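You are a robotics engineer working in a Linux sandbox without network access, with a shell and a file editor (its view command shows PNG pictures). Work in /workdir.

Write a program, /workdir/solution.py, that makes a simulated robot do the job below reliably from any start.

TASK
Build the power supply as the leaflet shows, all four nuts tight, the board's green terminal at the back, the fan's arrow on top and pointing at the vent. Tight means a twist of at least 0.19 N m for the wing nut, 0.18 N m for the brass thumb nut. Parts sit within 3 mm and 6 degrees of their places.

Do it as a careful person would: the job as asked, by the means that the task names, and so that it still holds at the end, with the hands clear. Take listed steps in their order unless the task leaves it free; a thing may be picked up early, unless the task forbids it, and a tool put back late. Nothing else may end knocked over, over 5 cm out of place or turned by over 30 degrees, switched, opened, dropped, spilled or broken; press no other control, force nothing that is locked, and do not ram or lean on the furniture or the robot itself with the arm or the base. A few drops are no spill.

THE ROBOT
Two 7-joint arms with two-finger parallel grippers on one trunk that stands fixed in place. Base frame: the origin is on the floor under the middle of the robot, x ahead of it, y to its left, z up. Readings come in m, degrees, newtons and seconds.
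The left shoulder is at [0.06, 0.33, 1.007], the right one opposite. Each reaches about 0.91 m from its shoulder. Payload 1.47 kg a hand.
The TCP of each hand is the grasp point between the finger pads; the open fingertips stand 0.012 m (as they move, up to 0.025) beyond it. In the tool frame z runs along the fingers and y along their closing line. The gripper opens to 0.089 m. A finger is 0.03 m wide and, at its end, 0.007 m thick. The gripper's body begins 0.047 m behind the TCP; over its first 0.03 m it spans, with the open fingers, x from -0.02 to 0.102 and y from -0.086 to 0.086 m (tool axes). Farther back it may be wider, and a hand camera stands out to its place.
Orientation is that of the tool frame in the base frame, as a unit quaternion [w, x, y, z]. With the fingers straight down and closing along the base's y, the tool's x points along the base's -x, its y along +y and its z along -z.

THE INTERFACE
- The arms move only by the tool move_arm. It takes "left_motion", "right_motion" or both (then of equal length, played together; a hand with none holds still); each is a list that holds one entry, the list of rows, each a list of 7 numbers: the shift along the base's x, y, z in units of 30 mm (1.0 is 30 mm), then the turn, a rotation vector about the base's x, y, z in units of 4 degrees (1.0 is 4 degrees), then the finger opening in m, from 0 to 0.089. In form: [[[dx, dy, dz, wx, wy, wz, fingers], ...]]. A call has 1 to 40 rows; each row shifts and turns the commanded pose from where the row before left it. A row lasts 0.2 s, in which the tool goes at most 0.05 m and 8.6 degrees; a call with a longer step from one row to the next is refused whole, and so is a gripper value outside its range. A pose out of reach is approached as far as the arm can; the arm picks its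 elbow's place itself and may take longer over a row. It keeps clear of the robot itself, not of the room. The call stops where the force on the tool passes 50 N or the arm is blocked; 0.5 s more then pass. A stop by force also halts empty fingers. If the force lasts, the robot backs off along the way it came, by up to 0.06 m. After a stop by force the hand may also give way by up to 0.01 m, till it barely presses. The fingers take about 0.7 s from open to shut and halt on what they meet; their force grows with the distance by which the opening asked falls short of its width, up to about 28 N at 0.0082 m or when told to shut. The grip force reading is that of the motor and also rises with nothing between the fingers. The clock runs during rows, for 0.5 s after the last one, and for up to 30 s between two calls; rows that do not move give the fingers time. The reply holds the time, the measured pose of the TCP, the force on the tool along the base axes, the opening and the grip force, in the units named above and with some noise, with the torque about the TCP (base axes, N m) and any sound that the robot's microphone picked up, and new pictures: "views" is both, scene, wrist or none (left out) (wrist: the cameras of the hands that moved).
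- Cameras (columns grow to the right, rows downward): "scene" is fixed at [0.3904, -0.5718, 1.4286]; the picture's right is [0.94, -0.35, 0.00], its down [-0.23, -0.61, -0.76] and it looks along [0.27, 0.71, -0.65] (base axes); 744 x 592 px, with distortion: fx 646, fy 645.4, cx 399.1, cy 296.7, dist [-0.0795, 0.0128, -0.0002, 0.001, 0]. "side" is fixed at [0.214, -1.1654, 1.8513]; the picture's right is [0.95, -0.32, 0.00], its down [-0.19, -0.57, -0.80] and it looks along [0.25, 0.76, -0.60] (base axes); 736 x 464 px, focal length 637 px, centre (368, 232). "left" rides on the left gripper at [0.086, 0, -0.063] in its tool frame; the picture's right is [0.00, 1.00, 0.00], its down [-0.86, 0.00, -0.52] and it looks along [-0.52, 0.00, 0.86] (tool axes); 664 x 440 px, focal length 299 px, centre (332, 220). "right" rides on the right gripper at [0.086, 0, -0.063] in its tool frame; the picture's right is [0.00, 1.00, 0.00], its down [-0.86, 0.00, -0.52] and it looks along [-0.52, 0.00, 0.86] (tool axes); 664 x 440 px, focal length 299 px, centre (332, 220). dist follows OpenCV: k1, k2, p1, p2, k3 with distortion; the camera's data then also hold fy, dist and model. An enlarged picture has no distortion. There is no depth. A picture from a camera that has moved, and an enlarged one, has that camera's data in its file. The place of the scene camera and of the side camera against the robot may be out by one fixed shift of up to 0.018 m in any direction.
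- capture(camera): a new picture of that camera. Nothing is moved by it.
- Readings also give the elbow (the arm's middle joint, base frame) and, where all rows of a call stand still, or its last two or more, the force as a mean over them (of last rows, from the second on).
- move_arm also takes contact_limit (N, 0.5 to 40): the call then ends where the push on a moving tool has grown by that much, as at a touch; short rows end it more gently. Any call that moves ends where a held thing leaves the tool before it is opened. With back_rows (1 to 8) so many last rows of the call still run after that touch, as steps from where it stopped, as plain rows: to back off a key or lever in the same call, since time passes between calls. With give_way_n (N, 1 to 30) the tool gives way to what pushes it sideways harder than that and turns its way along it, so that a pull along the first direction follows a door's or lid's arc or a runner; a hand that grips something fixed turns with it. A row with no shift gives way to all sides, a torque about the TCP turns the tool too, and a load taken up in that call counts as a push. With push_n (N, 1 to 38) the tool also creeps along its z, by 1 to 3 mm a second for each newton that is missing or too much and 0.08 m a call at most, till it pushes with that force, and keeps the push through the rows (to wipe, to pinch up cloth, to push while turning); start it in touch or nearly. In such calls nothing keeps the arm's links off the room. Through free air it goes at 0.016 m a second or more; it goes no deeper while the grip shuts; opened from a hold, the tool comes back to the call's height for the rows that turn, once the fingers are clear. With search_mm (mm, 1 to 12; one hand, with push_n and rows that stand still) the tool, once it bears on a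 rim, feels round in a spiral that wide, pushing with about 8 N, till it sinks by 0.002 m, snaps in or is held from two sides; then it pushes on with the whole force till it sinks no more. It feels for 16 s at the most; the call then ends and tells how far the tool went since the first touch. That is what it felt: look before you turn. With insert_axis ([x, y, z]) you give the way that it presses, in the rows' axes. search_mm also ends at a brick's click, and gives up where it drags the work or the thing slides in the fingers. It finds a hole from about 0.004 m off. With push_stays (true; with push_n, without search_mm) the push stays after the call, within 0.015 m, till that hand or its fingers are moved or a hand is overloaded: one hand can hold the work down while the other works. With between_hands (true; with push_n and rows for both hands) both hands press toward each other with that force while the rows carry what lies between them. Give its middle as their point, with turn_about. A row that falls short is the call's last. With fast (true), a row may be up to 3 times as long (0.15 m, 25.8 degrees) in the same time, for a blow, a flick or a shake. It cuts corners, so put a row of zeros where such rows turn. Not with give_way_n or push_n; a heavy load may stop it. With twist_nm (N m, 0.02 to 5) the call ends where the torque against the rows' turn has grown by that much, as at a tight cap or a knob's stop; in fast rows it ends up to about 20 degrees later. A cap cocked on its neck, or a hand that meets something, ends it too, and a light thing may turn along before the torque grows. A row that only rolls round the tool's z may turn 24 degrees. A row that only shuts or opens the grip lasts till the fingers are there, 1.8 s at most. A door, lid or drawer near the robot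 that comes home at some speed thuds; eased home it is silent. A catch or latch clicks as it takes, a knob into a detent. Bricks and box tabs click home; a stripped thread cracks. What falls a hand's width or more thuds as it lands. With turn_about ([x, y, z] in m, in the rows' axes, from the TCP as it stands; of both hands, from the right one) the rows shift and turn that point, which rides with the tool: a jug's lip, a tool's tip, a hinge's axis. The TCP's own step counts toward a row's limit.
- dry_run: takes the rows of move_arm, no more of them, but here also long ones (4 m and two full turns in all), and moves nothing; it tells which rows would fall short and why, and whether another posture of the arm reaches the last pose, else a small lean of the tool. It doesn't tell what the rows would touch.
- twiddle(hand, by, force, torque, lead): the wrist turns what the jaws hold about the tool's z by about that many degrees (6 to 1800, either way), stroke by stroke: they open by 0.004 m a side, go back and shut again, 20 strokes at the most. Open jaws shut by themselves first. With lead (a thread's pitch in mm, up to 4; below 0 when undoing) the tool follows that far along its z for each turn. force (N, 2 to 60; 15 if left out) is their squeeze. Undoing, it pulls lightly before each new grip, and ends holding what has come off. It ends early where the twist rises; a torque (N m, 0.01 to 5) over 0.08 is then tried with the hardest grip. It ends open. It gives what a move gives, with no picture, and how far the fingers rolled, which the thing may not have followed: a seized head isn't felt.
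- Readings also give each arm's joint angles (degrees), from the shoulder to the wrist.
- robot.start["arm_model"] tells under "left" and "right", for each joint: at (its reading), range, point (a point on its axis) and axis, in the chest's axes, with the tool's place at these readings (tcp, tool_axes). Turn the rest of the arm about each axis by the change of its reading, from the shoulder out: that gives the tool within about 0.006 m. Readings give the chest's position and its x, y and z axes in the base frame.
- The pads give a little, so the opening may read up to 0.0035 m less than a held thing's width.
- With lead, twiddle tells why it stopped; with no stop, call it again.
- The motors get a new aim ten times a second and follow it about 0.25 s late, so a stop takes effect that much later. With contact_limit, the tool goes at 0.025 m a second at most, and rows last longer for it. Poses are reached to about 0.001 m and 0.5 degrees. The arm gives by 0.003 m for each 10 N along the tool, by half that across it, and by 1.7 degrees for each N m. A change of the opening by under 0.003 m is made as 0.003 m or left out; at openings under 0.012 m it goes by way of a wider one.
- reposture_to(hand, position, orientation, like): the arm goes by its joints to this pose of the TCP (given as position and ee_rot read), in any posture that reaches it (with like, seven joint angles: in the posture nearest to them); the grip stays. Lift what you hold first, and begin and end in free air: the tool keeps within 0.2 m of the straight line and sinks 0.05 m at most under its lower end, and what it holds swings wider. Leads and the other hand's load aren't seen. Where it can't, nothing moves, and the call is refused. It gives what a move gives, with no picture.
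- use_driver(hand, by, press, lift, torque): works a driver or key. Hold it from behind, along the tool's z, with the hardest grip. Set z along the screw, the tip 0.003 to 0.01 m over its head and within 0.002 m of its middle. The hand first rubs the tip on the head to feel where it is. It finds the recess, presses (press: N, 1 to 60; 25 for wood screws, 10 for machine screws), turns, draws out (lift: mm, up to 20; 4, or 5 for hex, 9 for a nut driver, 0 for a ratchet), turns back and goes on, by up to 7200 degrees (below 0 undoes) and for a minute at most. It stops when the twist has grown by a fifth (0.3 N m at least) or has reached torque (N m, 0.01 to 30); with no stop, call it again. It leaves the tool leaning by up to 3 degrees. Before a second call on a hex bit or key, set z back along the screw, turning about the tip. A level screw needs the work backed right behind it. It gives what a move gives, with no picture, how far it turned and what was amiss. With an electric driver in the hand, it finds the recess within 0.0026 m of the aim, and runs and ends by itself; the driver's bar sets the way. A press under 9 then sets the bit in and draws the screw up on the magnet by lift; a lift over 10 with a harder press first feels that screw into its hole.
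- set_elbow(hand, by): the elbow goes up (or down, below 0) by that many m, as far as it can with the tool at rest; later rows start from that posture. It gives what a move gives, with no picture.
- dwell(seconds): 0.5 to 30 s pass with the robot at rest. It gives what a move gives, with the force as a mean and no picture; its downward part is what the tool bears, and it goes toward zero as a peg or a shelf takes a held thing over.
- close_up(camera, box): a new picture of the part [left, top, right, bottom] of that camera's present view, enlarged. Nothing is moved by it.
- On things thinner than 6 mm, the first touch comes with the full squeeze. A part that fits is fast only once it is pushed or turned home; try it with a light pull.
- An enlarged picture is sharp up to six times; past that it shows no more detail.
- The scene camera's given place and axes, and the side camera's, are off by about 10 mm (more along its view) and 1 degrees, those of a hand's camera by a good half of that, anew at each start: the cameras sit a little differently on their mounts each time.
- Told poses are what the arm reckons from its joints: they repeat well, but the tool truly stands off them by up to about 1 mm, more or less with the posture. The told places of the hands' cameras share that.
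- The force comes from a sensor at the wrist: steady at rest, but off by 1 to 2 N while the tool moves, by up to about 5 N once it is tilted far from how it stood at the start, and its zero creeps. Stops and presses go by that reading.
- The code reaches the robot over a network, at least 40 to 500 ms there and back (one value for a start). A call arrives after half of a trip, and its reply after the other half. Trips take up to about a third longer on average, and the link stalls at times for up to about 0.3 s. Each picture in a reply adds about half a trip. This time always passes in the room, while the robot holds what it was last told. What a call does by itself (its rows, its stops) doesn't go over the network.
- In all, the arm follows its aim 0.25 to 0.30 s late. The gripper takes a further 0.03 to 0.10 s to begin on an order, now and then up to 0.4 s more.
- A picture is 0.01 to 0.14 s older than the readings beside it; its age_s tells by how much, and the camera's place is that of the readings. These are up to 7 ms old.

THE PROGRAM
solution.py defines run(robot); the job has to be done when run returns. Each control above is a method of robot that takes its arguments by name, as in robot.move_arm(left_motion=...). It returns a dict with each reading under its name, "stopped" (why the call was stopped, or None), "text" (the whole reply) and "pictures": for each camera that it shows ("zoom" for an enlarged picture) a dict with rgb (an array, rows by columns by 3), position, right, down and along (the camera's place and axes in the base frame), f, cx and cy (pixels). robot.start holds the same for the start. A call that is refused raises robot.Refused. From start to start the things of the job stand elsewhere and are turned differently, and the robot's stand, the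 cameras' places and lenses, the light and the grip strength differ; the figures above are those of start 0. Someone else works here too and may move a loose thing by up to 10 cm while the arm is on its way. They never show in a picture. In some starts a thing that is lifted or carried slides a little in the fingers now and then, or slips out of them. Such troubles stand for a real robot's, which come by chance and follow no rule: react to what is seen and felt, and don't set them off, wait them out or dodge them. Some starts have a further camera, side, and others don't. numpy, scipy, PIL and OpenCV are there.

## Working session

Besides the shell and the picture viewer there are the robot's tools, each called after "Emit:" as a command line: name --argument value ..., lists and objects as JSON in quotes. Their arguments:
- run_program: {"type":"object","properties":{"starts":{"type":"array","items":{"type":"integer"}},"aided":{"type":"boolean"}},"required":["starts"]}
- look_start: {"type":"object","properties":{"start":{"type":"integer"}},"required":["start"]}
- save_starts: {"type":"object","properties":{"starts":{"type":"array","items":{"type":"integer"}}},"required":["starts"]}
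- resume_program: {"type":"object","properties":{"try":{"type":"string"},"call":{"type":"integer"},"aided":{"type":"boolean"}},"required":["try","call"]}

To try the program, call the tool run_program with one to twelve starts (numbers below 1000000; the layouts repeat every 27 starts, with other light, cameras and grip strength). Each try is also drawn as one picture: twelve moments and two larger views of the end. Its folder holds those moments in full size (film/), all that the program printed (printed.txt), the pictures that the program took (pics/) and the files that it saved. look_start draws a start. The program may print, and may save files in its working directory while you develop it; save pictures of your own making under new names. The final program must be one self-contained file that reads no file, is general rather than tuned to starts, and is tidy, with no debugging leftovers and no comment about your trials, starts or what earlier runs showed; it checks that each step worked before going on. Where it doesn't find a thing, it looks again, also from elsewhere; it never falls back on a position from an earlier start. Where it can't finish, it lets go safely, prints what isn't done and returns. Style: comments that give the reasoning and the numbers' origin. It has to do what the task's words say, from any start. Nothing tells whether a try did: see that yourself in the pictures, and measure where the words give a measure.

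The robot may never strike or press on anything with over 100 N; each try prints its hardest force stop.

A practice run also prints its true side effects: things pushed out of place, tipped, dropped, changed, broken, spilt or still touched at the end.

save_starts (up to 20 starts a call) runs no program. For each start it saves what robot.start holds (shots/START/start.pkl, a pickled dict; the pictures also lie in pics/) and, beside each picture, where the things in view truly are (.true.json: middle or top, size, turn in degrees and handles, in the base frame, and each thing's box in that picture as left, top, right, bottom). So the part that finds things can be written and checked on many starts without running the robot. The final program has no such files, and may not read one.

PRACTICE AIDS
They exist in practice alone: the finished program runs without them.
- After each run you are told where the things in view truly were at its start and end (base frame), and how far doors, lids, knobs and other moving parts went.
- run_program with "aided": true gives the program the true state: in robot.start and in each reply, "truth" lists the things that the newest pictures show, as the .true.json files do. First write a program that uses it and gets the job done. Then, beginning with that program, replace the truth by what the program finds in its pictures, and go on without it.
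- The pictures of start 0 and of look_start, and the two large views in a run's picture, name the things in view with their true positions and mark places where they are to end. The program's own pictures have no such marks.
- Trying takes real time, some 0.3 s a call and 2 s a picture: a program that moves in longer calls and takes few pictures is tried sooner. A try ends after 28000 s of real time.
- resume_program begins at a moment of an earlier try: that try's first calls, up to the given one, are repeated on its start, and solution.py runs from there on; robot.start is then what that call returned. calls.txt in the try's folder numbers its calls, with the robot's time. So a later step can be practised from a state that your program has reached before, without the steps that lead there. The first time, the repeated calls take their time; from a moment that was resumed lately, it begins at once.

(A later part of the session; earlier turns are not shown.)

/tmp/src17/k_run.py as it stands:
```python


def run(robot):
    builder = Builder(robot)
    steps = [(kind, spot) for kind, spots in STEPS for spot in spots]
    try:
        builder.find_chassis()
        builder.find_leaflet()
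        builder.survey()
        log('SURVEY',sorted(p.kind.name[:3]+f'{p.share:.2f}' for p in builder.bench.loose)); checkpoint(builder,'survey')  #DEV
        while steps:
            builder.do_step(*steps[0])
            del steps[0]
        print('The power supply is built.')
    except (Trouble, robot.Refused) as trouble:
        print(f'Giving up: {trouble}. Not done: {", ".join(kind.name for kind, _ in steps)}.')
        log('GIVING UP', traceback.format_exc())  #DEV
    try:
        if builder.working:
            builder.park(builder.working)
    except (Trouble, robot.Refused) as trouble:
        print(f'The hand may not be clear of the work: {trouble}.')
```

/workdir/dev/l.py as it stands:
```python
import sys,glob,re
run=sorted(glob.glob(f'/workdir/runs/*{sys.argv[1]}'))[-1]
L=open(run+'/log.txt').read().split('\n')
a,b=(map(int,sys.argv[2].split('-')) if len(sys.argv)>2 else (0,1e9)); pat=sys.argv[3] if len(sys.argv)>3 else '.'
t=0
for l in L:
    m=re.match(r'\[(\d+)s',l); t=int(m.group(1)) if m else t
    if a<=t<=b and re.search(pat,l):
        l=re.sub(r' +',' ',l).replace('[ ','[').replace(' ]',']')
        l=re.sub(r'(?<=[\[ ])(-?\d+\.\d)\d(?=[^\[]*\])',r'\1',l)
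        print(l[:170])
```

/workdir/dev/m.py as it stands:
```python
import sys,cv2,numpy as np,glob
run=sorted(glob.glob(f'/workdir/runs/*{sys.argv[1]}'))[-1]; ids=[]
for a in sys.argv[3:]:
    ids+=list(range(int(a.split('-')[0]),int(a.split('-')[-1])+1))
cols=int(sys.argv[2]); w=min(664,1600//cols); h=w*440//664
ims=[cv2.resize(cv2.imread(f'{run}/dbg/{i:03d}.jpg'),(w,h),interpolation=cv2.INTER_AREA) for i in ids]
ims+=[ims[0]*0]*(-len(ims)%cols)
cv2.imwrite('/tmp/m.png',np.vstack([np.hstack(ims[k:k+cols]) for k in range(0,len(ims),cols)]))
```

```bash
cd /workdir && cat src/i_fitter.py src/k_run.py
```

```text
# ---------------------------------------------------------------------------
# Handling the parts.
# ---------------------------------------------------------------------------

def way_out(tool):
    """The most upward direction in which the fingers slide off what lies between them."""
    way = Z - tool[2, 1] * tool[:3, 1]
    return way / norm(way)


class Fitter(Crew):
    """Takes the parts to their seats."""

    def confirm(self, arm, part):
        """Looks at a loose part from where the hand is, else from above, and returns it as it lies now."""
        self.bench.forget(part)
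        for span in (15, 30):
            if span > 15:
                # Glare or a dark ground may hide it from here.
                arm = self.overlook(part.middle + next(self.asides), 230)
            guess = Part(part.kind, part.pose, part.spread[:3], part.spread[3:], part.raised, part.foot)
            if seen := self.examine(arm, part.middle, [part.kind], span, [guess], part.kind):
                break
        else:
            raise Trouble(f'the {part.kind.name} is not where it was')
        self.bench.lost.pop()
        unmoved = bool(norm(seen.middle - part.middle) < 5)
        seen.cleared = part.cleared and unmoved
        if seen.kind is FAN:
            seen.views += part.views * unmoved
            if not read_arrow(seen) and part.views and not unmoved:
                raise Trouble('the fan has been moved')
        return seen

    def approach(self, part, spot):
        """Brings a hand over whatever is to be moved next for this part, and returns that move."""
        if part.kind is FAN:
            self.read_fan(part)
        looked = None
        for look in range(8):
            if not (move := plan(self.bench, self.arms, part, self.bench.seat(spot))):
                break
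            arm, hover = move.arm, self.hover(move.arm, move.tool, 40)
            log('plan', move.part.kind.name, arm.side, move.cost, 'final', move.target.final, 'give', move.target.give, 'grip', move.grip.width, move.grip.cost, 'tilt', tilt_of(move.tool), tilt_of(move.end @ move.grip.tool[0]), 'spare', arm.spare_reach(move.tool))  #DEV
            # The arm's errors change with its posture, so the last look should be from near the grip.
            near = len(arm.way(arm.aim, hover, 25, 25)) == 1 or look > 3
            self.travel(arm, hover)
            if near and looked == (arm, move.part):
                return move
            seen = self.confirm(arm, move.part)
            part, looked = seen if move.part is part else part, (arm, seen)
        for other in {part, *self.bench.doubtful()} & {*self.bench.loose}:
            self.bench.forget(other)
        raise Trouble(f'there is no way to take the {part.kind.name}')

    @staticmethod
    def lower(arm, goal, way, careful):
        """Comes down along the way to the goal, the last stretch slowly. Returns by how much a touch kept it short."""
        near = frame(way * careful) @ goal
        # The force reading wavers by 2 N while the arm moves.
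        if not arm.glide(near, step=5, rest=1, contact_limit=5):
            arm.settle(near)
            arm.shift(-way * careful, step=1.5, rest=1, contact_limit=4)
        log('lower', arm.pose[:3, 3] - goal[:3, 3], arm.read('ft_force'), str(arm.reading['stopped'])[:18])  #DEV
        return (arm.pose - goal)[:3, 3] @ way

    def withdraw(self, arm, opening):
        """Lets go and draws the hand up, to where it can open fully and look."""
        arm.grip(opening)
        arm.shift(way_out(arm.aim) * 20, step=7)
        arm.glide(self.hover(arm, arm.aim, 20), rest=1)
        arm.grip(OPEN)

    def take(self, move):
        arm, part, width = move.arm, move.part, move.grip.width[0]
        opening, way = min(width + 2 * move.gap, OPEN), way_out(move.tool)
        arm.glide(frame(way * (arm.aim - move.tool)[2, 3] / way[2]) @ move.tool, opening, rest=3)
        # The fingertips have to brush the ground for a loose pinch, and to press on it for a part that lies flat.
        flat = bool(np.ptp(placed(part.pose, part.shape.points)[:, 2]) < 6) and not part.raised
        deeper = 2.5 if flat else 0 if move.grip.firm[0] else 1
        short = self.lower(arm, frame(-deeper * way) @ move.tool, way, 6) - deeper
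        if short < 2.5:
            # Jaws that arrive at full speed jump over a thin edge.
            arm.play([arm.aim] * (2 + 2 * flat), [width + 2.5] * (2 * flat) + [0, 0])
        log('take', part.kind.name, 'width', width, arm.width, 'force', arm.read('ft_force'))  #DEV
        snap(arm.look((placed(arm.pose, 20 * Z), 50))[0], [part], 'take') if abs(width - arm.width) > 2 else None  #DEV
        # The pads give by up to 3.5 mm; in a loose pinch the part may swivel till a thin place is held.
        least = width - 5 if move.grip.firm[0] else 2
        if short >= 2.5 or not least < arm.width < width + 4:
            self.bench.misses.append(move.tool)
            part.cleared = False
            self.withdraw(arm, opening)
            raise Trouble(f'the fingers missed the {part.kind.name}')
        self.bench.loose.remove(part)
        # The shutting jaws have centred the part between them; the rest of the arm's error stays in the grip.
        move.grip.tool[0] = move.grip.tool[0] @ frame((inv(move.tool) @ arm.pose)[:3, 3] * (1, 0, 1))
        arm.shift(way * 15, step=4)

    def check_hold(self, move):
        """Raises Trouble if the part has left the fingers."""
        arm = move.arm
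        if arm.width < 2:
            self.bench.lost.append((move.part.kind, np.r_[arm.pose[:2, 3], MAT_Z]))
            arm.grip(OPEN)
            raise Trouble(f'the {move.part.kind.name} slipped out of the fingers')

    def carry(self, move, pose):
        """Brings the held part over this pose, low enough for a good look."""
        load = placed(inv(move.grip.tool[0]), move.part.shape.points)
        try:
            self.cross(move.arm, self.hover(move.arm, pose @ move.grip.tool[0], 12, load), load)
        finally:
            self.check_hold(move)

    def sight(self, move):
        """Measures how the part is held and where the chassis is. Returns the tool pose for setting the part down."""
        arm, kind = move.arm, move.part.kind
        expected = inv(move.grip.tool[0])
        close, = arm.look((placed(arm.pose @ expected, kind.shape.middle), kind.shape.radius + 25))
        held = grip_seen(close, kind, expected)
        if held is not None:
            move.grip.tool[0] = inv(held)
            log('held', vs_truth(kind, placed(close.tool @ held, kind.shape.middle)))  #DEV
        elif move.target.final:
            return None
        if move.target.final:
            close.screens += [*self.bench.screens(), (kind.shape, close.tool @ held)]
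            motion = self.bench.follow_chassis(arm.look(None, screens=close.screens[1:]) + [close])
            if motion is None:
                return None
            move.end = motion @ move.end
        stop = Stop(move.end[None], self.bench.relief(self.bench.bodies()), move.target.give + 4)
        costs, poses = stop.best(arm, move.grip)
        return poses[0] @ move.grip.tool[0] if np.isfinite(costs[0]) else None

    @staticmethod
    def start_nut(arm, axis, free):
        """Gives a nut on its stud a first turn. Returns whether it then withstands a light pull."""
        if arm.read('ft_force')[2] < free + 2:
            arm.shift(-2 * Z, step=0.7, contact_limit=3)
        start = frame(-0.7 * Z) @ arm.pose
        arm.play([turned_about(axis, -angle * Z) @ start for angle in np.linspace(0, FIRST_TURN, 7)])
        pulls = [arm.read('ft_force')[2] - free]  #DEV
        # The arm gives by half a millimetre for each newton. Pull in steps, since 9 N would lift the chassis.
        rest = arm.pose
        for lift in (2, 3.5, 5, 6.5):
            arm.glide(frame(lift * Z) @ rest, rest=2)
            pulls.append(arm.read('ft_force')[2] - free)  #DEV
            if arm.read('ft_force')[2] < free - 3.5:
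                log('start nut True', pulls)  #DEV
                arm.glide(rest)
                return True
        log('start nut False', pulls)  #DEV
        return False

    def put(self, move, spot):
        """Sets the held part down at the move's target. Returns whether that worked; if not, it is still held."""
        arm, kind = move.arm, move.part.kind
        # After a miss, feel a little way round the place that the pictures show.
        for nudge in ((0, 0, 0), (0, 0, 0), *ring(1.3, 0, corners=5)[[0, 2, 4, 1, 3]]):
            self.carry(move, move.end)
            tool = self.sight(move)
            self.check_hold(move)
            if tool is None:
                return False
            tool = frame(nudge) @ tool
            above = frame(Z * (arm.aim - tool)[2, 3]) @ tool
            arm.glide(above, step=10, rest=2)
            free = arm.read('ft_force')[2]
            if not move.target.final:
                self.lower(arm, tool, Z, 6)
                return True
            height = (tool @ inv(move.grip.tool[0]) @ frame(kind.shape.middle)
                      - self.bench.seat(spot) @ frame(kind.shape.middle))[2, 3]
            height += self.lower(arm, tool, Z, kind.entry - height + 3)
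            self.check_hold(move)
            if height < 1.2 * kind.thread + kind.drop + 1:
                if not kind.thread or self.start_nut(arm, move.end[:3, 3] + nudge, free):
                    return True
            arm.glide(above, step=5)
        return False

    def transfer(self, move, spot):
        """Makes one move. A part that can't be left at the move's target is taken back."""
        arm, part, done = move.arm, move.part, False
        self.take(move)
        with attempt():
            done = self.put(move, spot)
        if not (done or arm.opening):
            with attempt():
                self.carry(move, move.tool @ inv(move.grip.tool[0]))
        if arm.opening:
            return
        if not done:
            # Should the way back have been blocked, this sets it down where the hand is.
            self.lower(arm, frame(Z * (move.tool - arm.aim)[2, 3]) @ arm.aim, Z, 15)
        left = Part(part.kind, arm.pose @ inv(move.grip.tool[0]), raised=0 if done else part.raised)
        left.cleared = done
        self.bench.loose.append(left)
        self.withdraw(arm, min(arm.width + 2 * GAP, OPEN))
        if done and move.target.final:
            self.bench.forget(left)
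        else:
            self.confirm(arm, left)

    def seated(self, kind, spot):
        """Looks at a seat, also from elsewhere if need be. Returns the part as it sits there, or None."""
        bench, arm = self.bench, self.working
        from_here = bool(norm((arm.aim - bench.seat(spot))[:2, 3]) < 70)
        for offset in [None] * from_here + [*ring(70, 0, corners=3)]:
            if offset is not None:
                arm = self.overlook(bench.seat(spot)[:3, 3] + offset, 250)
                bench.follow_chassis(arm.look(None, screens=bench.screens()))
            seat = bench.seat(spot)
            middle = placed(seat, kind.shape.middle)
            view, = arm.look((middle, kind.shape.radius + 15), screens=bench.screens())
            # Also try it higher up, where a nut starts and where anything else may have stuck.
            trials = [Part(kind, frame(height * Z) @ seat @ turn, (0.4, 0.4, 2), (0.7, 0.7, 10))
                      for height in np.linspace(0, kind.thread or kind.drop, 3)
                      for turn in ALL_TURNS[:12 if kind.fold == 2 else 1]]
            for trial in trials:
                fit([trial], [(trial, view)], (2, 1, 0.5))
                trial.share = agreement(trial, [view])[0]
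            best = max(trials, key=lambda trial: trial.share)
            *aside, best.height = best.middle - middle
            log('seated', kind.name, best.share, best.middle - middle, 'yaw', azimuth(best.pose[:, 0]), vs_truth(kind, middle))  #DEV
            snap(view, [best], f'seated {best.share:.2f}')  #DEV
            # An empty seat confirms a third of the outline at most.
            if best.share > 0.43 and norm(aside) < 2.5 and abs(best.height) < kind.thread + 2.5:
                return best
        return None

    def fit_part(self, kind, spot):
        """Gets one part of this kind onto its seat and returns it."""
        for _ in range(16):
            move = None
            with attempt():
                if not (part := self.search(kind)):
                    break
                move = self.approach(part, spot)
                self.transfer(move, spot)
            # Even a part that slipped out may have landed on its seat, and a mishap may have shifted the chassis.
            with attempt():
                if move and move.target.final and (part := self.seated(kind, spot)):
                    self.bench.fitted.append(part)
                    self.bench.lost, self.bench.misses = [], []
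                    return part
        raise Trouble(f'no {kind.name} could be brought to its place')


def run(robot):
    builder = Builder(robot)
    undone = [(kind, spot) for kind, spots in STEPS for spot in spots]
    try:
        builder.find_chassis()
        builder.find_leaflet()
        builder.survey()
        log('SURVEY',sorted(p.kind.name[:3]+f'{p.share:.2f}' for p in builder.bench.loose))  #DEV
        # A part that has been overlooked could be run into, so look for it now.
        for kind in KIT:
            builder.survey(300, stray=kind)
        log('SURVEY',sorted(p.kind.name[:3]+f'{p.share:.2f}' for p in builder.bench.loose)); checkpoint(builder,'survey')  #DEV
        for step in undone.copy():
            if builder.do_step(*step):
                undone.remove(step)
    except Trouble as trouble:
        print(f'Giving up: {trouble}.')
        log('GIVING UP', traceback.format_exc())  #DEV
    for _ in range(3):
        with attempt():
            if builder.working:
                builder.park(builder.working)
    print(f'Not done: {", ".join(kind.name for kind, _ in undone)}.' if undone else 'The power supply is built.')
```

```bash
cd /workdir && python dev/l.py 021_start268 1000-1030 | cut -c1-220; echo ......; python dev/l.py 021_start268 1443-2100 'disc|TROUBLE|CHECK' | cut -c1-170 | head -70; python dev/m.py 021_start268 4 105 106 107 108 115 116 117 121
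```

```text
[1001s c555 p105] lower [0.2 0.0 -0.1] [0.5 -0.4 1.3] None
[1002s c556 p105] take steel disc width 48.00 46.40 force [0.4 -0.2 1.3]
[1007s c559 p105] grip steel disc 4 0.84 0.75 [-3.4 0.2 3.3] [0.4 -1.1 0.2]
[1007s c559 p106] held TRUE[1.6 -0.8 4.5] t1 y-98.0
[1007s c560 p106] chassis 0.93 [-0.1 0.3 0.1 0.0 0.0 -0.0]
[1013s c563 p106] lower [1.0 -0.3 2.2] [0.6 -0.5 2.] stopped in row 8 (
[1018s c568 p106] seated steel disc 0.67 [-0.1 -0.0 5.7] yaw -95.46 TRUE[2.5 -1. 8.1] t20 y-99.0
[1020s c570 p107] chassis 0.83 [-0.4 -0.2 0.3 0.0 0.1 0.0]
[1020s c571 p107] seated steel disc 0.55 [0.9 -0.6 6.5] yaw -105.61 TRUE[2.8 -1.4 7.6] t20 y-99.0
[1023s c573 p108] chassis 0.75 [-0.5 -0.2 -0.1 0.0 0.0 -0.0]
[1023s c574 p108] seated steel disc 0.33 [0.0 -0.2 4.5] yaw -98.72 TRUE[2.9 -1.9 7.7] t20 y-99.0
[1025s c576 p109] chassis 0.83 [0.3 0.1 -0.1 0.0 -0.1 -0.0]
[1025s c577 p109] seated steel disc 0.24 [0.4 -0.6 6.2] yaw -94.62 TRUE[2.8 -1.6 8.] t20 y-99.0
[1028s c580 p111] examine False steel disc 0.00 -2.68 [-213.6 -81. 14.9] tilt 72.00 0 
[1028s c581 p112] examine False steel disc 0.44 6.49 [-244.1 101.2 2.0] tilt 119.87 0 
......
[1443s c865 p175] examine True steel disc 0.67 49.64 [-26.6 0.1 48.7] tilt 147.26 0 TRUE[13.7 72. -4.4] t20 y-99.0
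[1443s c865 p176] plan steel disc right 2.96 final True give 5 grip [48.] [0.5] tilt 13 45 spare 94.37
[1446s c867 p176] examine True steel disc 0.77 57.74 [-39.5 -0.0 54.8] tilt 48.69 0 TRUE[12.1 59.3 -10.4] t20 y-99.0
[1446s c867 p177] plan steel disc left 4.49 final True give 5 grip [48.] [0.7] tilt 64 15 spare 40.35
[1457s c873 p177] examine True steel disc 0.85 98.81 [-24.2 2.2 44.9] tilt 0.10 0 TRUE[12. 74.7 -0.6] t20 y-99.0
[1457s c873 p178] plan steel disc right 4.12 final True give 5 grip [48.] [3.] tilt 22 22 spare 119.04
[1470s c879 p178] examine False steel disc 0.58 31.75 [-26.1 9.3 54.0] tilt 129.90 0 
[1476s c883 p179] examine True steel disc 0.70 70.58 [-23.8 -1.9 45.0] tilt 0.94 0 TRUE[16.1 74.5 -0.6] t20 y-99.0
[1476s c883 p180] plan steel disc right 4.12 final True give 5 grip [48.] [3.] tilt 23 22 spare 125.70
[1493s c893 p180] take steel disc width 48.00 5.50 force [1.8 -2.7 -0.8]
[1498s c898 p181] TROUBLE the fingers missed the steel disc
[1498s c899 p181] seated steel disc 0.26 [0.1 0.2 4.2] yaw -100.89 TRUE[14.5 76.7 8.4] t20 y-99.0
[1504s c904 p182] seated steel disc 0.30 [0.0 -0.1 6.0] yaw -92.23 TRUE[14.1 76.6 8.3] t20 y-99.0
[1506s c907 p183] seated steel disc 0.10 [0.0 0.2 -0.1] yaw -79.77 TRUE[14.4 76.4 7.7] t20 y-99.0
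[1509s c910 p184] seated steel disc 0.17 [0. 0.0 2.8] yaw -99.63 TRUE[14.4 76.6 8.1] t20 y-99.0
[1509s c910 p185] plan steel disc right 5.09 final True give 5 grip [48.] [0.7] tilt -14 -15 spare 34.88
[1516s c914 p185] examine False steel disc 0.32 -1.71 [-21.4 0.7 35.3] tilt 0.19 0 
[1523s c918 p186] examine False steel disc 0.45 15.18 [-17.9 -8.7 53.2] tilt 130.10 0 
[1523s c918 p187] TROUBLE the steel disc is not where it was
[1523s c918 p187] plan steel disc left 5.40 final True give 5 grip [48.] [0.7] tilt -13 -15 spare 57.75
[1533s c924 p187] examine True steel disc 0.85 106.97 [-314.3 -37.8 4.5] tilt 0.17 11 TRUE[0.2 0.9 0.] t0 y-98.0
[1533s c924 p188] plan steel disc left 4.28 final True give 5 grip [48.] [0.8] tilt -15 -15 spare 56.35
[1546s c932 p188] take steel disc width 48.00 46.90 force [0.6 -0.6 1.7]
[1555s c935 p188] grip steel disc 0 0.86 0.86 [-0.7 -0.2 1.0] [-0.2 -0.2 0.1]
[1570s c947 p189] seated steel disc 0.90 [-0.2 -0.3 -0.1] yaw -104.06 TRUE[-0.6 -0.3 0.7] t0 y77.0
[1570s c947 p190] CHECKPOINT 947 steel disc
[1693s c993 p198] TROUBLE there is no way to take the wing nut
[1817s c1052 p210] CHECKPOINT 1052 wing nut
```

View /tmp/m.png

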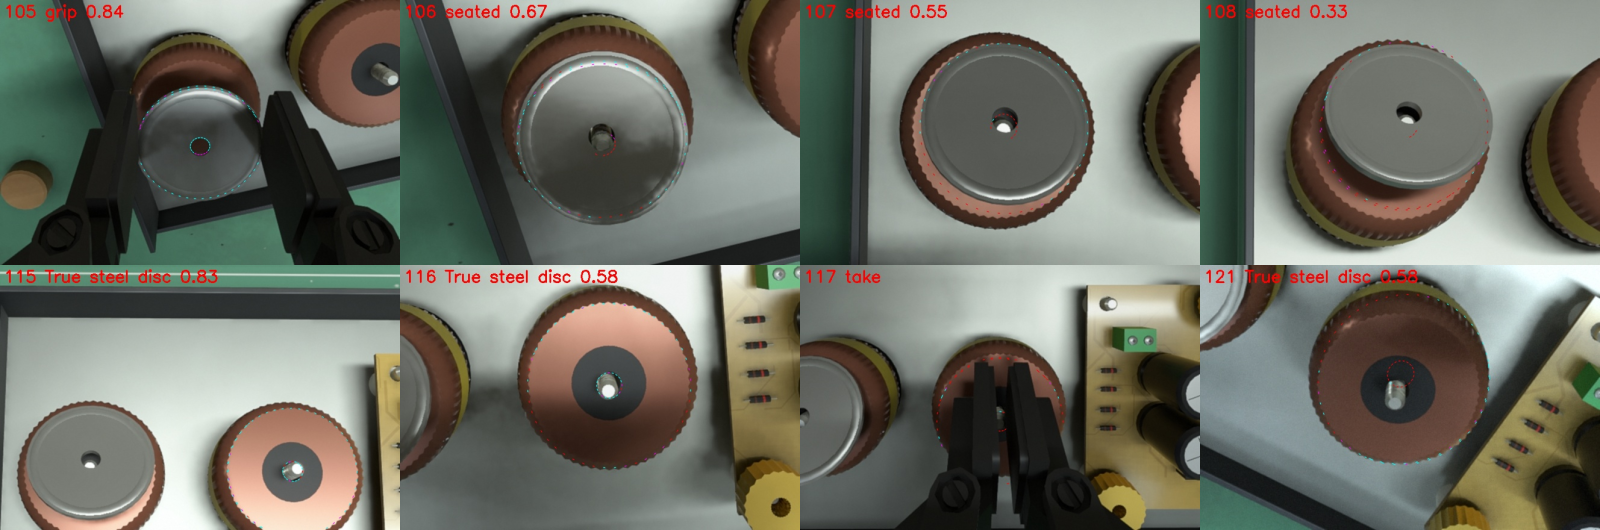

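```bash
cd /workdir && cat src/e_kinds.py src/f_bench.py
```

```text
# ---------------------------------------------------------------------------
# The kinds of part: how they may lie and how they can be held.
# ---------------------------------------------------------------------------

ALL_TURNS = np.array([frame(turn=(0, 0, yaw)) for yaw in range(0, 360, 15)])
GRIP = [('tool', float, (4, 4)), ('width', float), ('cost', float), ('firm', bool)]


def pinch(centre, width, patch, turn=(0, 0, 0), pitch=135, cost=0.0):
    """A firm place for the jaws: they close along its y and touch a patch of these half sizes along its x and z."""
    spots = box(np.linspace(-1, 1, 7) * patch[0], (0,), np.linspace(-1, 1, 7) * patch[1])
    return SimpleNamespace(pose=frame(centre, turn), width=width, pairs=spots[:, None], firm=True, cost=cost,
                           pitches=range(-pitch, pitch + 1, 15))


def loose_pinch(shape, attitude, pitches=range(-180, 180, 15)):
    """Where jaws that close along the attitude's y meet the shape; it may swivel there. None if it would slip out."""
    points = placed(inv(attitude), shape.points)
    low, high = points[:, 1].min(), points[:, 1].max()
    near, far = points[points[:, 1] < low + 0.25], points[points[:, 1] > high - 0.25]
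    apart = norm((near[:, None] - far)[..., ::2], axis=-1)
    facing = apart.min(1) < apart.min() + 1
    pairs = np.stack([near, far[apart.argmin(1)]], axis=1)[facing]
    # The pads' friction is about 0.3, which holds two points that lie up to 17 degrees off the closing line.
    skew = np.degrees(np.arctan2(apart.min(), high - low))
    if skew > 17 or high - low > OPEN - 8:
        return None
    centre = pairs.mean((0, 1))
    return SimpleNamespace(pose=attitude @ frame(centre), width=high - low, pairs=pairs - centre, firm=False,
                           cost=0.5 + (skew / 7) ** 2, pitches=pitches)


def grips_of(pinches, depths=(1, 2, 3, 4.5, 6.5, 9, 13), asides=(-9, 0, 9)):
    """The poses of the tool, in the part's frame, that put enough of a pinch between the pads, each with its cost."""
    grips = []
    for place in filter(None, pinches):
        tip = fingertip(place.width)
        shifts = box(asides, (0,), np.array(depths) - tip)
        for pitch in place.pitches:
            x, _, z = np.moveaxis(placed(inv(aimed(0, pitch)), place.pairs) - shifts[:, None, None], -1, 0)
            # The rubber is 29 mm wide and starts nearly a millimetre up the finger.
            inset = np.minimum(14.5 - abs(x), tip - 0.85 - z).min(-1)
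            covered = (inset > (0 if place.firm else 0.9)).mean(-1)
            costs = place.cost + 2 * (1 - covered) + 1.5 / (0.7 + inset.mean(-1).clip(0)) + abs(shifts[:, 0]) / 50
            grips += [(place.pose @ aimed(0, pitch) @ frame(shifts[i]), place.width, costs[i], place.firm)
                      for i in np.flatnonzero(covered > (0.35 if place.firm else 0.22))]
    return np.array(grips, GRIP).view(np.recarray)


class Kind:
    """What the parts of one sort share.

    fold: in how many turns about its axis it looks alike (0 for all). reversible: it also does so upside down.
    rests: the attitudes, as tilt and roll, in which it lies still on level ground. pedestal: how high it is laid out.
    lean: how far off upright it safely rights itself when let go. entry: how high over its seat it first meets its stud
    or guide. drop: from how high it may slide down by itself. thread: how far it has to be screwed down.
    key: the pinch by which it is screwed. sweep: how far each finger has to stand off that to pass round it.
    """

    def __init__(self, name, shape, fold, pinches, loose=(), rests=((0, 0),), pedestal=0, lean=0, drop=1,
                 entry=0, thread=0, key=None, sweep=0, reversible=False):
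        self.name, self.shape, self.fold, self.rests, self.pedestal = name, shape, fold, rests, pedestal
        self.lean, self.drop, self.reversible = lean, drop, reversible
        self.entry, self.thread, self.sweep = entry, thread, sweep
        self.turns = ALL_TURNS[::24 // fold if fold else 1]
        self.flip = turned_about(shape.middle, (0, 180, 0))
        self.grips = grips_of([*pinches, *(loose_pinch(shape, frame(turn=turn)) for turn in loose)])
        self.keys = grips_of([key], depths=(0.5, 2, 3.5, 5))

    def all_round(self, rests, step):
        """The attitudes of these rests that differ, a step of yaw apart."""
        return [frame(turn=(0, 0, yaw)) @ frame(turn=(0, tilt, 0)) @ frame(turn=(0, 0, roll)) for tilt, roll in rests
                for yaw in range(0, 360 if tilt % 180 else 360 // (self.fold or 360), step)]

    def alike(self, pose):
        """The poses that cannot be told from this one; for a round part, one of them has its y level."""
        if not self.fold:
            pose = pose @ frame(turn=(0, 0, azimuth(pose[2])))
        poses = pose @ self.turns
        return np.vstack([poses, poses @ self.flip]) if self.reversible else poses


SPACER = Kind('spacer', washer_shape(7.05, 14, 3.5), 0, [pinch((0, 0, 7), 14, (0, 6.5))],
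              rests=((0, 0), (90, 0)), lean=20, drop=12, entry=23, reversible=True)
THUMB_NUT = Kind('thumb nut', thumb_nut_shape(), 0, [pinch((0, 0, 9), 23.6, (0, 4.5), pitch=180)],
                 rests=((0, 0), (90, 0), (50, 0), (180, 0)), lean=15, entry=7, thread=6,
                 key=pinch((0, 0, 8), 23.6, (0, 4), pitch=45), sweep=4)
WING_NUT = Kind('wing nut', wing_nut_shape(), 2, [pinch((0, 0, 4), 14, (0, 3.5), (0, 0, 90), 60)],
                loose=[(0, 0, roll) for roll in (-16.3, 0, 16.3)],
                rests=((0, 0), (90, -16.3), (90, 16.3), (118, 0), (43, 90), (180, 0)), lean=25, entry=7, thread=6,
                key=pinch((0, 0, 15.5), 3, (11, 2), (0, 0, 90), 30), sweep=21)
PAD = Kind('rubber pad', washer_shape(28, 3, 3.75), 0, [pinch((0, 0, 1.5), 56, (0, 1.3), pitch=45)],
           pedestal=11, drop=12, entry=44, reversible=True)
DISC = Kind('steel disc', washer_shape(24, 2, 3.75), 0, [pinch((0, 0, 1), 48, (0, 0.9), pitch=45)],
            pedestal=11, drop=5, entry=9, reversible=True)
# Upright fingers ride over a disc that lies on the ground. Tipped ones get at it with a corner of their rubber.
CORNER_GRIPS = [(frame(z * Z) @ aimed(0, tilt) @ frame((12.5 * np.sign(tilt), 0, 0.85 - fingertip(48))), 48, 2 + z, True)
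                for tilt in (-14, 13, 22) for z in (1, 2)]
DISC.grips = np.r_[DISC.grips[DISC.grips.cost < 2], np.array(CORNER_GRIPS, GRIP)].view(np.recarray)
TRANSFORMER = Kind('transformer', transformer_shape(), 0, [pinch((0, 0, 16), 60, (0, 9))],
                   rests=((0, 0), (90, 0)), lean=10, entry=41, reversible=True)
BOARD = Kind('board', board_shape(), 1,
             [pinch((0, y, 1), 70.2, (8, 0.9), (0, 0, yaw), 45, abs(y) / 25) for yaw in (-90, 90)
              for y in (-35, -18, 0, 18, 35)] +
             [pinch((0, 0, 24), 21.6, (12, 7), (0, 0, yaw), 60, 2) for yaw in (-90, 90)],
             pedestal=12, drop=3, entry=9)
FAN_ROLLS = [turned_about((0, 0, 30), roll * X) for roll in range(0, 360, 90)]
FAN = Kind('fan', fan_shape(), 1,
           [pinch((0, 0, 48), 60, (8, 9), (0, 0, yaw), 180) for yaw in (0, 180)] +
           [pinch(placed(edge, (0, 0, 53)), 20, (12, 5), turn_of(edge @ frame(turn=yaw * Z)), 60, 0.5)
            for edge in FAN_ROLLS for yaw in (-90, 90)],
           loose=[(-90, 0, 0), (90, 0, 0)], rests=((0, 0), (-90, 0), (90, 0)), lean=8, drop=18, entry=35)
LARGE, SMALL = (PAD, DISC, TRANSFORMER, BOARD, FAN), (SPACER, THUMB_NUT, WING_NUT)

# The leaflet's steps, with the seats in the chassis frame. Their heights add up the parts beneath.
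STEPS = [(SPACER, [(x, y, 0) for x, y, _ in THREADED_STUDS + PLAIN_STUDS]), (BOARD, [(58, 0, 14)]),
         (THUMB_NUT, [(x, y, 16) for x, y, _ in THREADED_STUDS]),
         *((kind, [(x, y, z) for x, y, _ in BOLTS])
           for kind, z in ((PAD, 0), (TRANSFORMER, 3), (DISC, 35), (WING_NUT, 37))),
         (FAN, [(127.5, 0, 0)])]
KIT = {kind: len(spots) for kind, spots in STEPS}


class Part(Estimate):
    """A part of the kit; raised is the height of its pedestal, foot the level it reaches down to when tipped."""

    def __init__(self, kind, pose, shift=3, turn=12, raised=0, foot=None):
        super().__init__(pose, shift, turn, kind.shape)
        self.kind, self.raised, self.foot = kind, raised, foot
        # How well a picture confirms it, and whether it has already been moved to free mat.
        self.share, self.evidence, self.cleared = 0, 0, False
        # Only the fan needs several views to tell which way round it is.
        self.views, self.certain = [], True

    @property
    def middle(self):
        return placed(self.pose, self.shape.middle)

    def meets(self, other):
        """Whether the two lie too close to be different things."""
        return norm(other.middle - self.middle) < 0.6 * max(other.shape.radius, self.shape.radius)


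# ---------------------------------------------------------------------------
# The bench: what stands where, and finding parts on it.
# ---------------------------------------------------------------------------

class Relief:
    """The height of the bench and of the solids on it, mapped in the given frame, a millimetre to a cell."""

    def __init__(self, origin, solids):
        self.into = frame((700, 400, 0)) @ inv(origin)
        self.maps = {0: np.full((900, 1400), TABLE_Z, np.float32)}
        for corners in sorted(solids, key=lambda corners: corners[:, 2].max()):
            cv2.fillConvexPoly(self.maps[0], cv2.convexHull(self.cells(corners)), corners[:, 2].max())

    def cells(self, points):
        return (points @ self.into[:2, :3].T + self.into[:2, 3] + 0.5).astype(np.int32)

    def height(self, points, margin=0):
        """The greatest height within the margin of each point; with a margin below 0, the least."""
        if margin not in self.maps:
            reach = cv2.getStructuringElement(cv2.MORPH_ELLIPSE, (2 * abs(margin) + 1,) * 2)
            self.maps[margin] = (cv2.dilate if margin > 0 else cv2.erode)(self.maps[0], reach)
        cells = self.cells(points)
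        return self.maps[margin][cells[..., 1].clip(0, 899), cells[..., 0].clip(0, 1399)]

    def intrusion(self, points, poses, margin):
        """How deep the points, carried by each pose, lie in the relief; below 0, how far they clear it."""
        world = points @ np.swapaxes(poses[..., :3, :3], -1, -2) + poses[..., None, :3, 3]
        return (self.height(world, margin) - world[..., 2]).max(-1)

    def gap(self, part):
        """How far the part floats over the ground (or lies in it, below 0), giving it the benefit of the doubt."""
        low, high = (-self.intrusion(part.shape.points, part.pose, margin) - part.raised for margin in (2, -2))
        return max(low, 0) + min(high, 0)


def standing(shape, attitude, point):
    """The pose with this attitude that has the shape's middle over the point and its lowest corner level with it."""
    pose = attitude @ frame(-shape.middle)
    return frame(point - Z * placed(pose, shape.points)[:, 2].min()) @ pose


def read_arrow(fan):
    """Turns the fan's pose to suit the white arrow and label in its views. Returns whether no doubt is left."""
    arrow = box(range(-7, 8), range(-8, 9), (60,))
    arrow = arrow[abs(arrow[:, 1]) < np.where(arrow[:, 0] < 0.8, 3.2, 1.17 * (8 - arrow[:, 0]))]
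    marks = [(arrow, box((-5, 5), (-18, -13, 13, 18), (60,)), Z),
             (box((10,), range(-6, 7, 2), range(24, 37, 2)), box((10,), (-24, 24), (6, 54)), X)]
    poses = [fan.pose @ roll @ frame(turn=yaw * Z) for roll in FAN_ROLLS for yaw in (0, 180)]
    votes = np.zeros(len(poses))
    for (i, pose), view, (white, black, normal) in itertools.product(enumerate(poses), fan.views, marks):
        if angle_between(pose[:3, :3] @ normal, view.camera[:3, 3] - placed(pose, white[0])) < 75:
            pixels = [view.project(placed(pose, spots[view.shows(spots, fan.shape, pose)]))[0].round().astype(int)
                      for spots in (white, black)]
            light, dark = (view.vivid[spots[:, 1], spots[:, 0]].mean(-1) + 10 for spots in pixels)
            if len(dark):
                # A mark is some three times as bright as the plastic beside it, whatever the light.
                votes[i] += np.clip(2 * np.log(light / np.median(dark)) - 1.1, -0.5, 0.5).sum()
    fan.prior = fan.pose = poses[votes.argmax()]
    fan.votes = votes  #DEV
    fan.certain = np.diff(np.sort(votes))[-1] > 12
    return fan.certain


def grip_seen(view, kind, expected):
    """The pose of a held part in the tool frame, as the picture shows it; None if it doesn't."""
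    view = view.riding()
    # The jaws fix it along their closing line. It may have slid between them or, less likely, swung.
    starts = [frame((x, 0, z)) @ expected for z in (0, 4, 8, -4) for x in (0, -4, 4)]
    trials = [Part(kind, pose, (1.5, 0.4, 1), (1, 1.5, 1.5)) for pose in starts]
    trials += [Part(kind, turned_about((0, 0, 18), (0, swing, 0)) @ pose, (3, 0.5, 3), (4, 10, 4))
               for pose in starts[:4] for swing in (-25, -8, 8, 25)]
    for i, part in enumerate(trials):
        fit([part], [(part, view)], (3, 1.5, 0.8, 0.4))
        part.share, length = agreement(part, [view])
        part.evidence = (part.share - 0.25 - 0.03 * (i > 0) - 0.06 * (i >= len(starts))) * length
    best = max((part for part in trials if part.share >= trials[0].share), key=lambda part: part.evidence)
    log('grip', kind.name, trials.index(best), best.share, trials[0].share, placed(best.pose, kind.shape.middle) - placed(expected, kind.shape.middle), turn_of(best.pose @ inv(expected)))  #DEV
    snap(view, [best], f'grip {best.share:.2f}')  #DEV
    return best.pose if best.share > 0.4 else None


class Bench:
    """What is known of the bench. Its frame is the one that the chassis had at first."""

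    def __init__(self, chassis):
        self.chassis, self.pose, self.leaflet = chassis, chassis.pose, []
        self.loose, self.fitted, self.pedestals = [], [], []
        # The present step's mishaps: the kind and last place of each part gone from sight, and the failed pinches.
        self.lost, self.misses = [], []

    def point(self, x, y, z=0):
        return placed(self.pose, (x, y, z))

    def seat(self, spot):
        return self.chassis.pose @ frame(spot)

    def bodies(self, without=None):
        return [body for body in (self.chassis, *self.fitted, *self.loose) if body is not without]

    def screens(self, without=None):
        return [(body.shape, body.pose) for body in self.bodies(without) + self.leaflet]

    def relief(self, bodies, fixtures=True):
        solids = [placed(self.pose, MAT), placed(self.chassis.pose, TRAY)]
        solids += [placed(body.pose, solid) for body in bodies for solid in body.shape.solids]
        if fixtures:
            # The sloping leaflet is mapped as a flight of steps.
            solids += self.pedestals + [placed(sheet.pose, box((-215, 215), (0.577 * z - 12, 300), (z,)))
                                        for sheet in self.leaflet for z in range(10, 270, 10)]
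        return Relief(self.pose, solids)

    def follow_chassis(self, views):
        """Moves the chassis, with all that is fitted, to where these views (the first a wide one) show it.

        That takes out the arm's error in this posture, and the chassis also slides under a push of some 6 N.
        Returns the motion, or None if the views don't show the chassis.
        """
        known = self.chassis.pose
        level = frame((*known[:2, 3], FLOOR_Z), azimuth(known[:, 0]) * Z)

        def best_of(poses, reaches):
            trials = [Estimate(pose, (2, 2, 0.3), (0.04, 0.04, 0.3), CHASSIS) for pose in poses]
            for trial in trials:
                fit([trial], [(trial, view) for view in views], reaches)
                trial.share = agreement(trial, views)[0]
            return max(trials, key=lambda trial: trial.share + 0.02 * (trial is trials[0]))

        # A wall's edges lie 3 mm apart and can be mistaken for each other, so start from all round.
        best = best_of([frame(shift) @ level for shift in ((0, 0, 0), *ring(2, 0, corners=4))], (2, 1.2, 0.7))
        if best.share < 0.6:
            slid = slide(CHASSIS, [level @ frame(turn=yaw * Z) for yaw in range(-21, 22, 3)], views[0], 110)
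            best = best_of([best.pose] + [pose for _, pose in slid[:3]], (8, 4, 2, 1.2, 0.7))
        log('chassis', best.share, pv(inv(known) @ best.pose))  #DEV
        snap(views[0], [best], f'chassis {best.share:.2f}') if best.share < 0.7 else None  #DEV
        if best.share < 0.45:
            return None
        motion = best.pose @ inv(known)
        for body in (self.chassis, *self.fitted):
            body.pose = motion @ body.pose
        return motion

    def oddities(self, view, large):
        """A grid of points on the bench, and how much the colours round each suggest a large or a small part."""
        grid = placed(self.pose, np.mgrid[-510:490:2, -243:230:2, :1].T[0])
        ground = self.relief([], fixtures=False).height(grid)
        grid[..., 2] = ground + 3
        pixels = view.project(grid)[0].astype(np.float32)
        colours = np.log(cv2.remap(cv2.GaussianBlur(np.float32(view.rgb), (3, 3), 0), pixels, None, 1) + 8)
        # Shadows change the shade much and the hue little.
        shade = colours.mean(-1, keepdims=True)
        looks = (colours - shade) / 0.25 + shade / 1.2
        clear = view.inside(pixels) & (cv2.remap(self.covered(view, large), pixels, None, cv2.INTER_NEAREST) == 0)
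        usual = np.zeros_like(looks)
        for level in np.unique(ground[clear]):
            usual[ground == level] = np.median(looks[clear & (ground == level)], axis=0)
        if large:
            odd = np.clip(norm(looks - usual, axis=-1) - 0.5, 0, 1)
        else:
            # The mat's edges and lines run along the grid, so they blend in with their row or with their column.
            looks[~clear] = usual[~clear]
            near = [np.median([np.roll(looks, step, axis) for step in range(-20, 21, 4)], axis=0) for axis in (0, 1)]
            odd = np.clip(norm(looks - near, axis=-1).min(0) - 0.15, 0, 1)
        return grid, cv2.GaussianBlur(odd * clear, (0, 0), 8 if large else 2.5)

    def covered(self, view, large):
        """The pixels taken up by the fingers and by things that are known; a pedestal may bear a large part."""
        mask = np.zeros(view.rgb.shape[:2], np.uint8)
        solids = [placed(pose, solid) for shape, pose in view.screens[:1] + self.screens() for solid in shape.solids]
        for corners in solids + self.pedestals * (not large):
            cv2.fillConvexPoly(mask, cv2.convexHull(view.project(corners)[0].clip(-9e3, 9e3).astype(np.int32)), 1)
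        return cv2.dilate(mask, np.ones((9, 9)))

    @staticmethod
    def trials(view, point, kind, span, ground, anyhow):
        """The likeliest ways for a part of this kind to lie near the point: in one of its rests, or anyhow."""
        round_about = ring(kind.shape.radius + span / 2, 0)
        heights = ground.height(point + round_about)
        low, high = heights.min(), np.percentile(heights, 85)
        attitudes = kind.all_round(kind.rests, 15)
        # On level ground only its place and yaw are free; at a step it may also be tipped downhill.
        level = dict(shift=(4, 4, 0.5), turn=(0.7, 0.7, 15))
        ways = [(z, raised, attitudes, level) for z in {low, high}
                for raised in {0, kind.pedestal if z < MAT_Z + 1 else 0}]
        if high > low:
            axis = np.cross((heights - heights.mean()) @ round_about, Z)
            tipped = [frame(turn=axis / norm(axis) * tip) @ attitude for tip in (17, 34) for attitude in attitudes]
            ways.append((low, 0, tipped, dict(foot=low)))
        if anyhow:
            # It may have landed on top of anything level nearby, or lean against it.
            across = np.arange(-1, 1, 7 / (kind.shape.radius + span)) * (kind.shape.radius + span)
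            tops, counts = np.unique(ground.height(point + box(across, across, (0,))).round(), return_counts=True)
            ways = [(z, 0, attitudes, level) for z in tops[counts > 8]]
            foot = float(ground.height(point, -4))
            rests = itertools.product(range(18, 180, 18), range(0, 360 // (kind.fold or 360), 20))
            ways.append((foot, 0, kind.all_round(rests, 20), dict(foot=foot)))
        for z, raised, attitudes, traits in ways:
            spot = view.on_level(view.project(point)[0], z + raised + 3) - 3 * Z
            found = slide(kind.shape, [standing(kind.shape, attitude, spot) for attitude in attitudes], view, span)
            yield from (Part(kind, pose, raised=raised, **traits) for _, pose in found[:min(2 + len(found) // 12, 40)])

    def recognise(self, view, point, kinds, span, guesses=(), anyhow=False):
        """The part, of one of these kinds, that best explains the picture near the point; None if none does."""
        ground = self.relief([self.chassis, *self.fitted], fixtures=False)
        trials = [*guesses] + [part for kind in kinds for part in self.trials(view, point, kind, span, ground, anyhow)]
        for count, reaches in ((None, (2.5, 1.2)), (5, (1.5, 0.8, 0.4))):
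            trials = [part for part in trials
                      if not any(other.kind is part.kind and part.meets(other) for other in self.fitted)][:count]
            for part in trials:
                # One picture tells distance poorly, so move the part along its line of sight till it rests.
                ray = part.middle - view.camera[:3, 3]
                part.prior = part.pose = frame(ray / abs(ray[2]) * np.clip(ground.gap(part), -15, 15)) @ part.pose
                fit([part], [(part, view)], reaches)
                part.share, length = agreement(part, [view])
                # Chance confirms about a third of any outline; what is confirmed beyond that is evidence.
                doubt = 0.33 + 0.02 * abs(ground.gap(part))
                # A disc's pressed rim looks just like the edge of one that lies lower, without a pedestal.
                doubt -= 0.1 * (part.kind is DISC and part.raised > 0)
                if part.foot is not None:
                    # A tipped pose can be bent to fit anything, so it has to do better and reach the lower ground.
                    doubt += 0.04 + 0.02 * abs(placed(part.pose, part.shape.points)[:, 2].min() - part.foot)
                part.evidence = (part.share - doubt) * length
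            trials.sort(key=lambda part: -part.evidence)
        self.last_trials = trials  #DEV
        best = trials[0] if trials and trials[0].share > 0.5 else None
        # What is half hidden is easily taken for something else.
        if not best or view.shows(best.shape.points, best.shape, best.pose).mean() < 0.55:
            return None
        # A part that is seen just where it is known to lie needs less proof.
        needed = 0.7 if any(norm(guess.middle - best.middle) < 2 for guess in guesses) else 1.4
        return best if best.evidence > needed * best.shape.radius and weakest_agreement(best, view) > 0.44 else None

    def add(self, part):
        """Notes a loose part, unless something better known is in that place. Returns whether it was noted."""
        rivals = [other for other in self.loose if part.meets(other)]
        if any(other.kind is not part.kind and other.evidence > part.evidence for other in rivals):
            return False
        self.loose = [other for other in self.loose if other not in rivals] + [part]
        if part.raised:
            # The pedestal stays behind as an obstacle. It is hidden under the part, so a little smaller.
            plate = placed(part.pose, part.shape.solids[0] * (0.8, 0.8, 0))
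            self.pedestals = [other for other in self.pedestals if norm(other.mean(0) - plate.mean(0)) > 15]
            self.pedestals.append(np.vstack([plate, plate - part.raised * Z]))
        return True

    def forget(self, part):
        """Strikes a loose part off, noting where to look for it first."""
        self.loose.remove(part)
        self.lost.append((part.kind, part.middle))

    def missing(self, kind):
        """How many of the kit's parts of this kind are not accounted for."""
        return KIT[kind] - sum(part.kind is kind for part in self.loose + self.fitted)

    def doubtful(self):
        """The loose parts whose outline may be a chance pattern, the worst first."""
        return sorted((part for part in self.loose if part.share < 0.76), key=lambda part: part.share)
```

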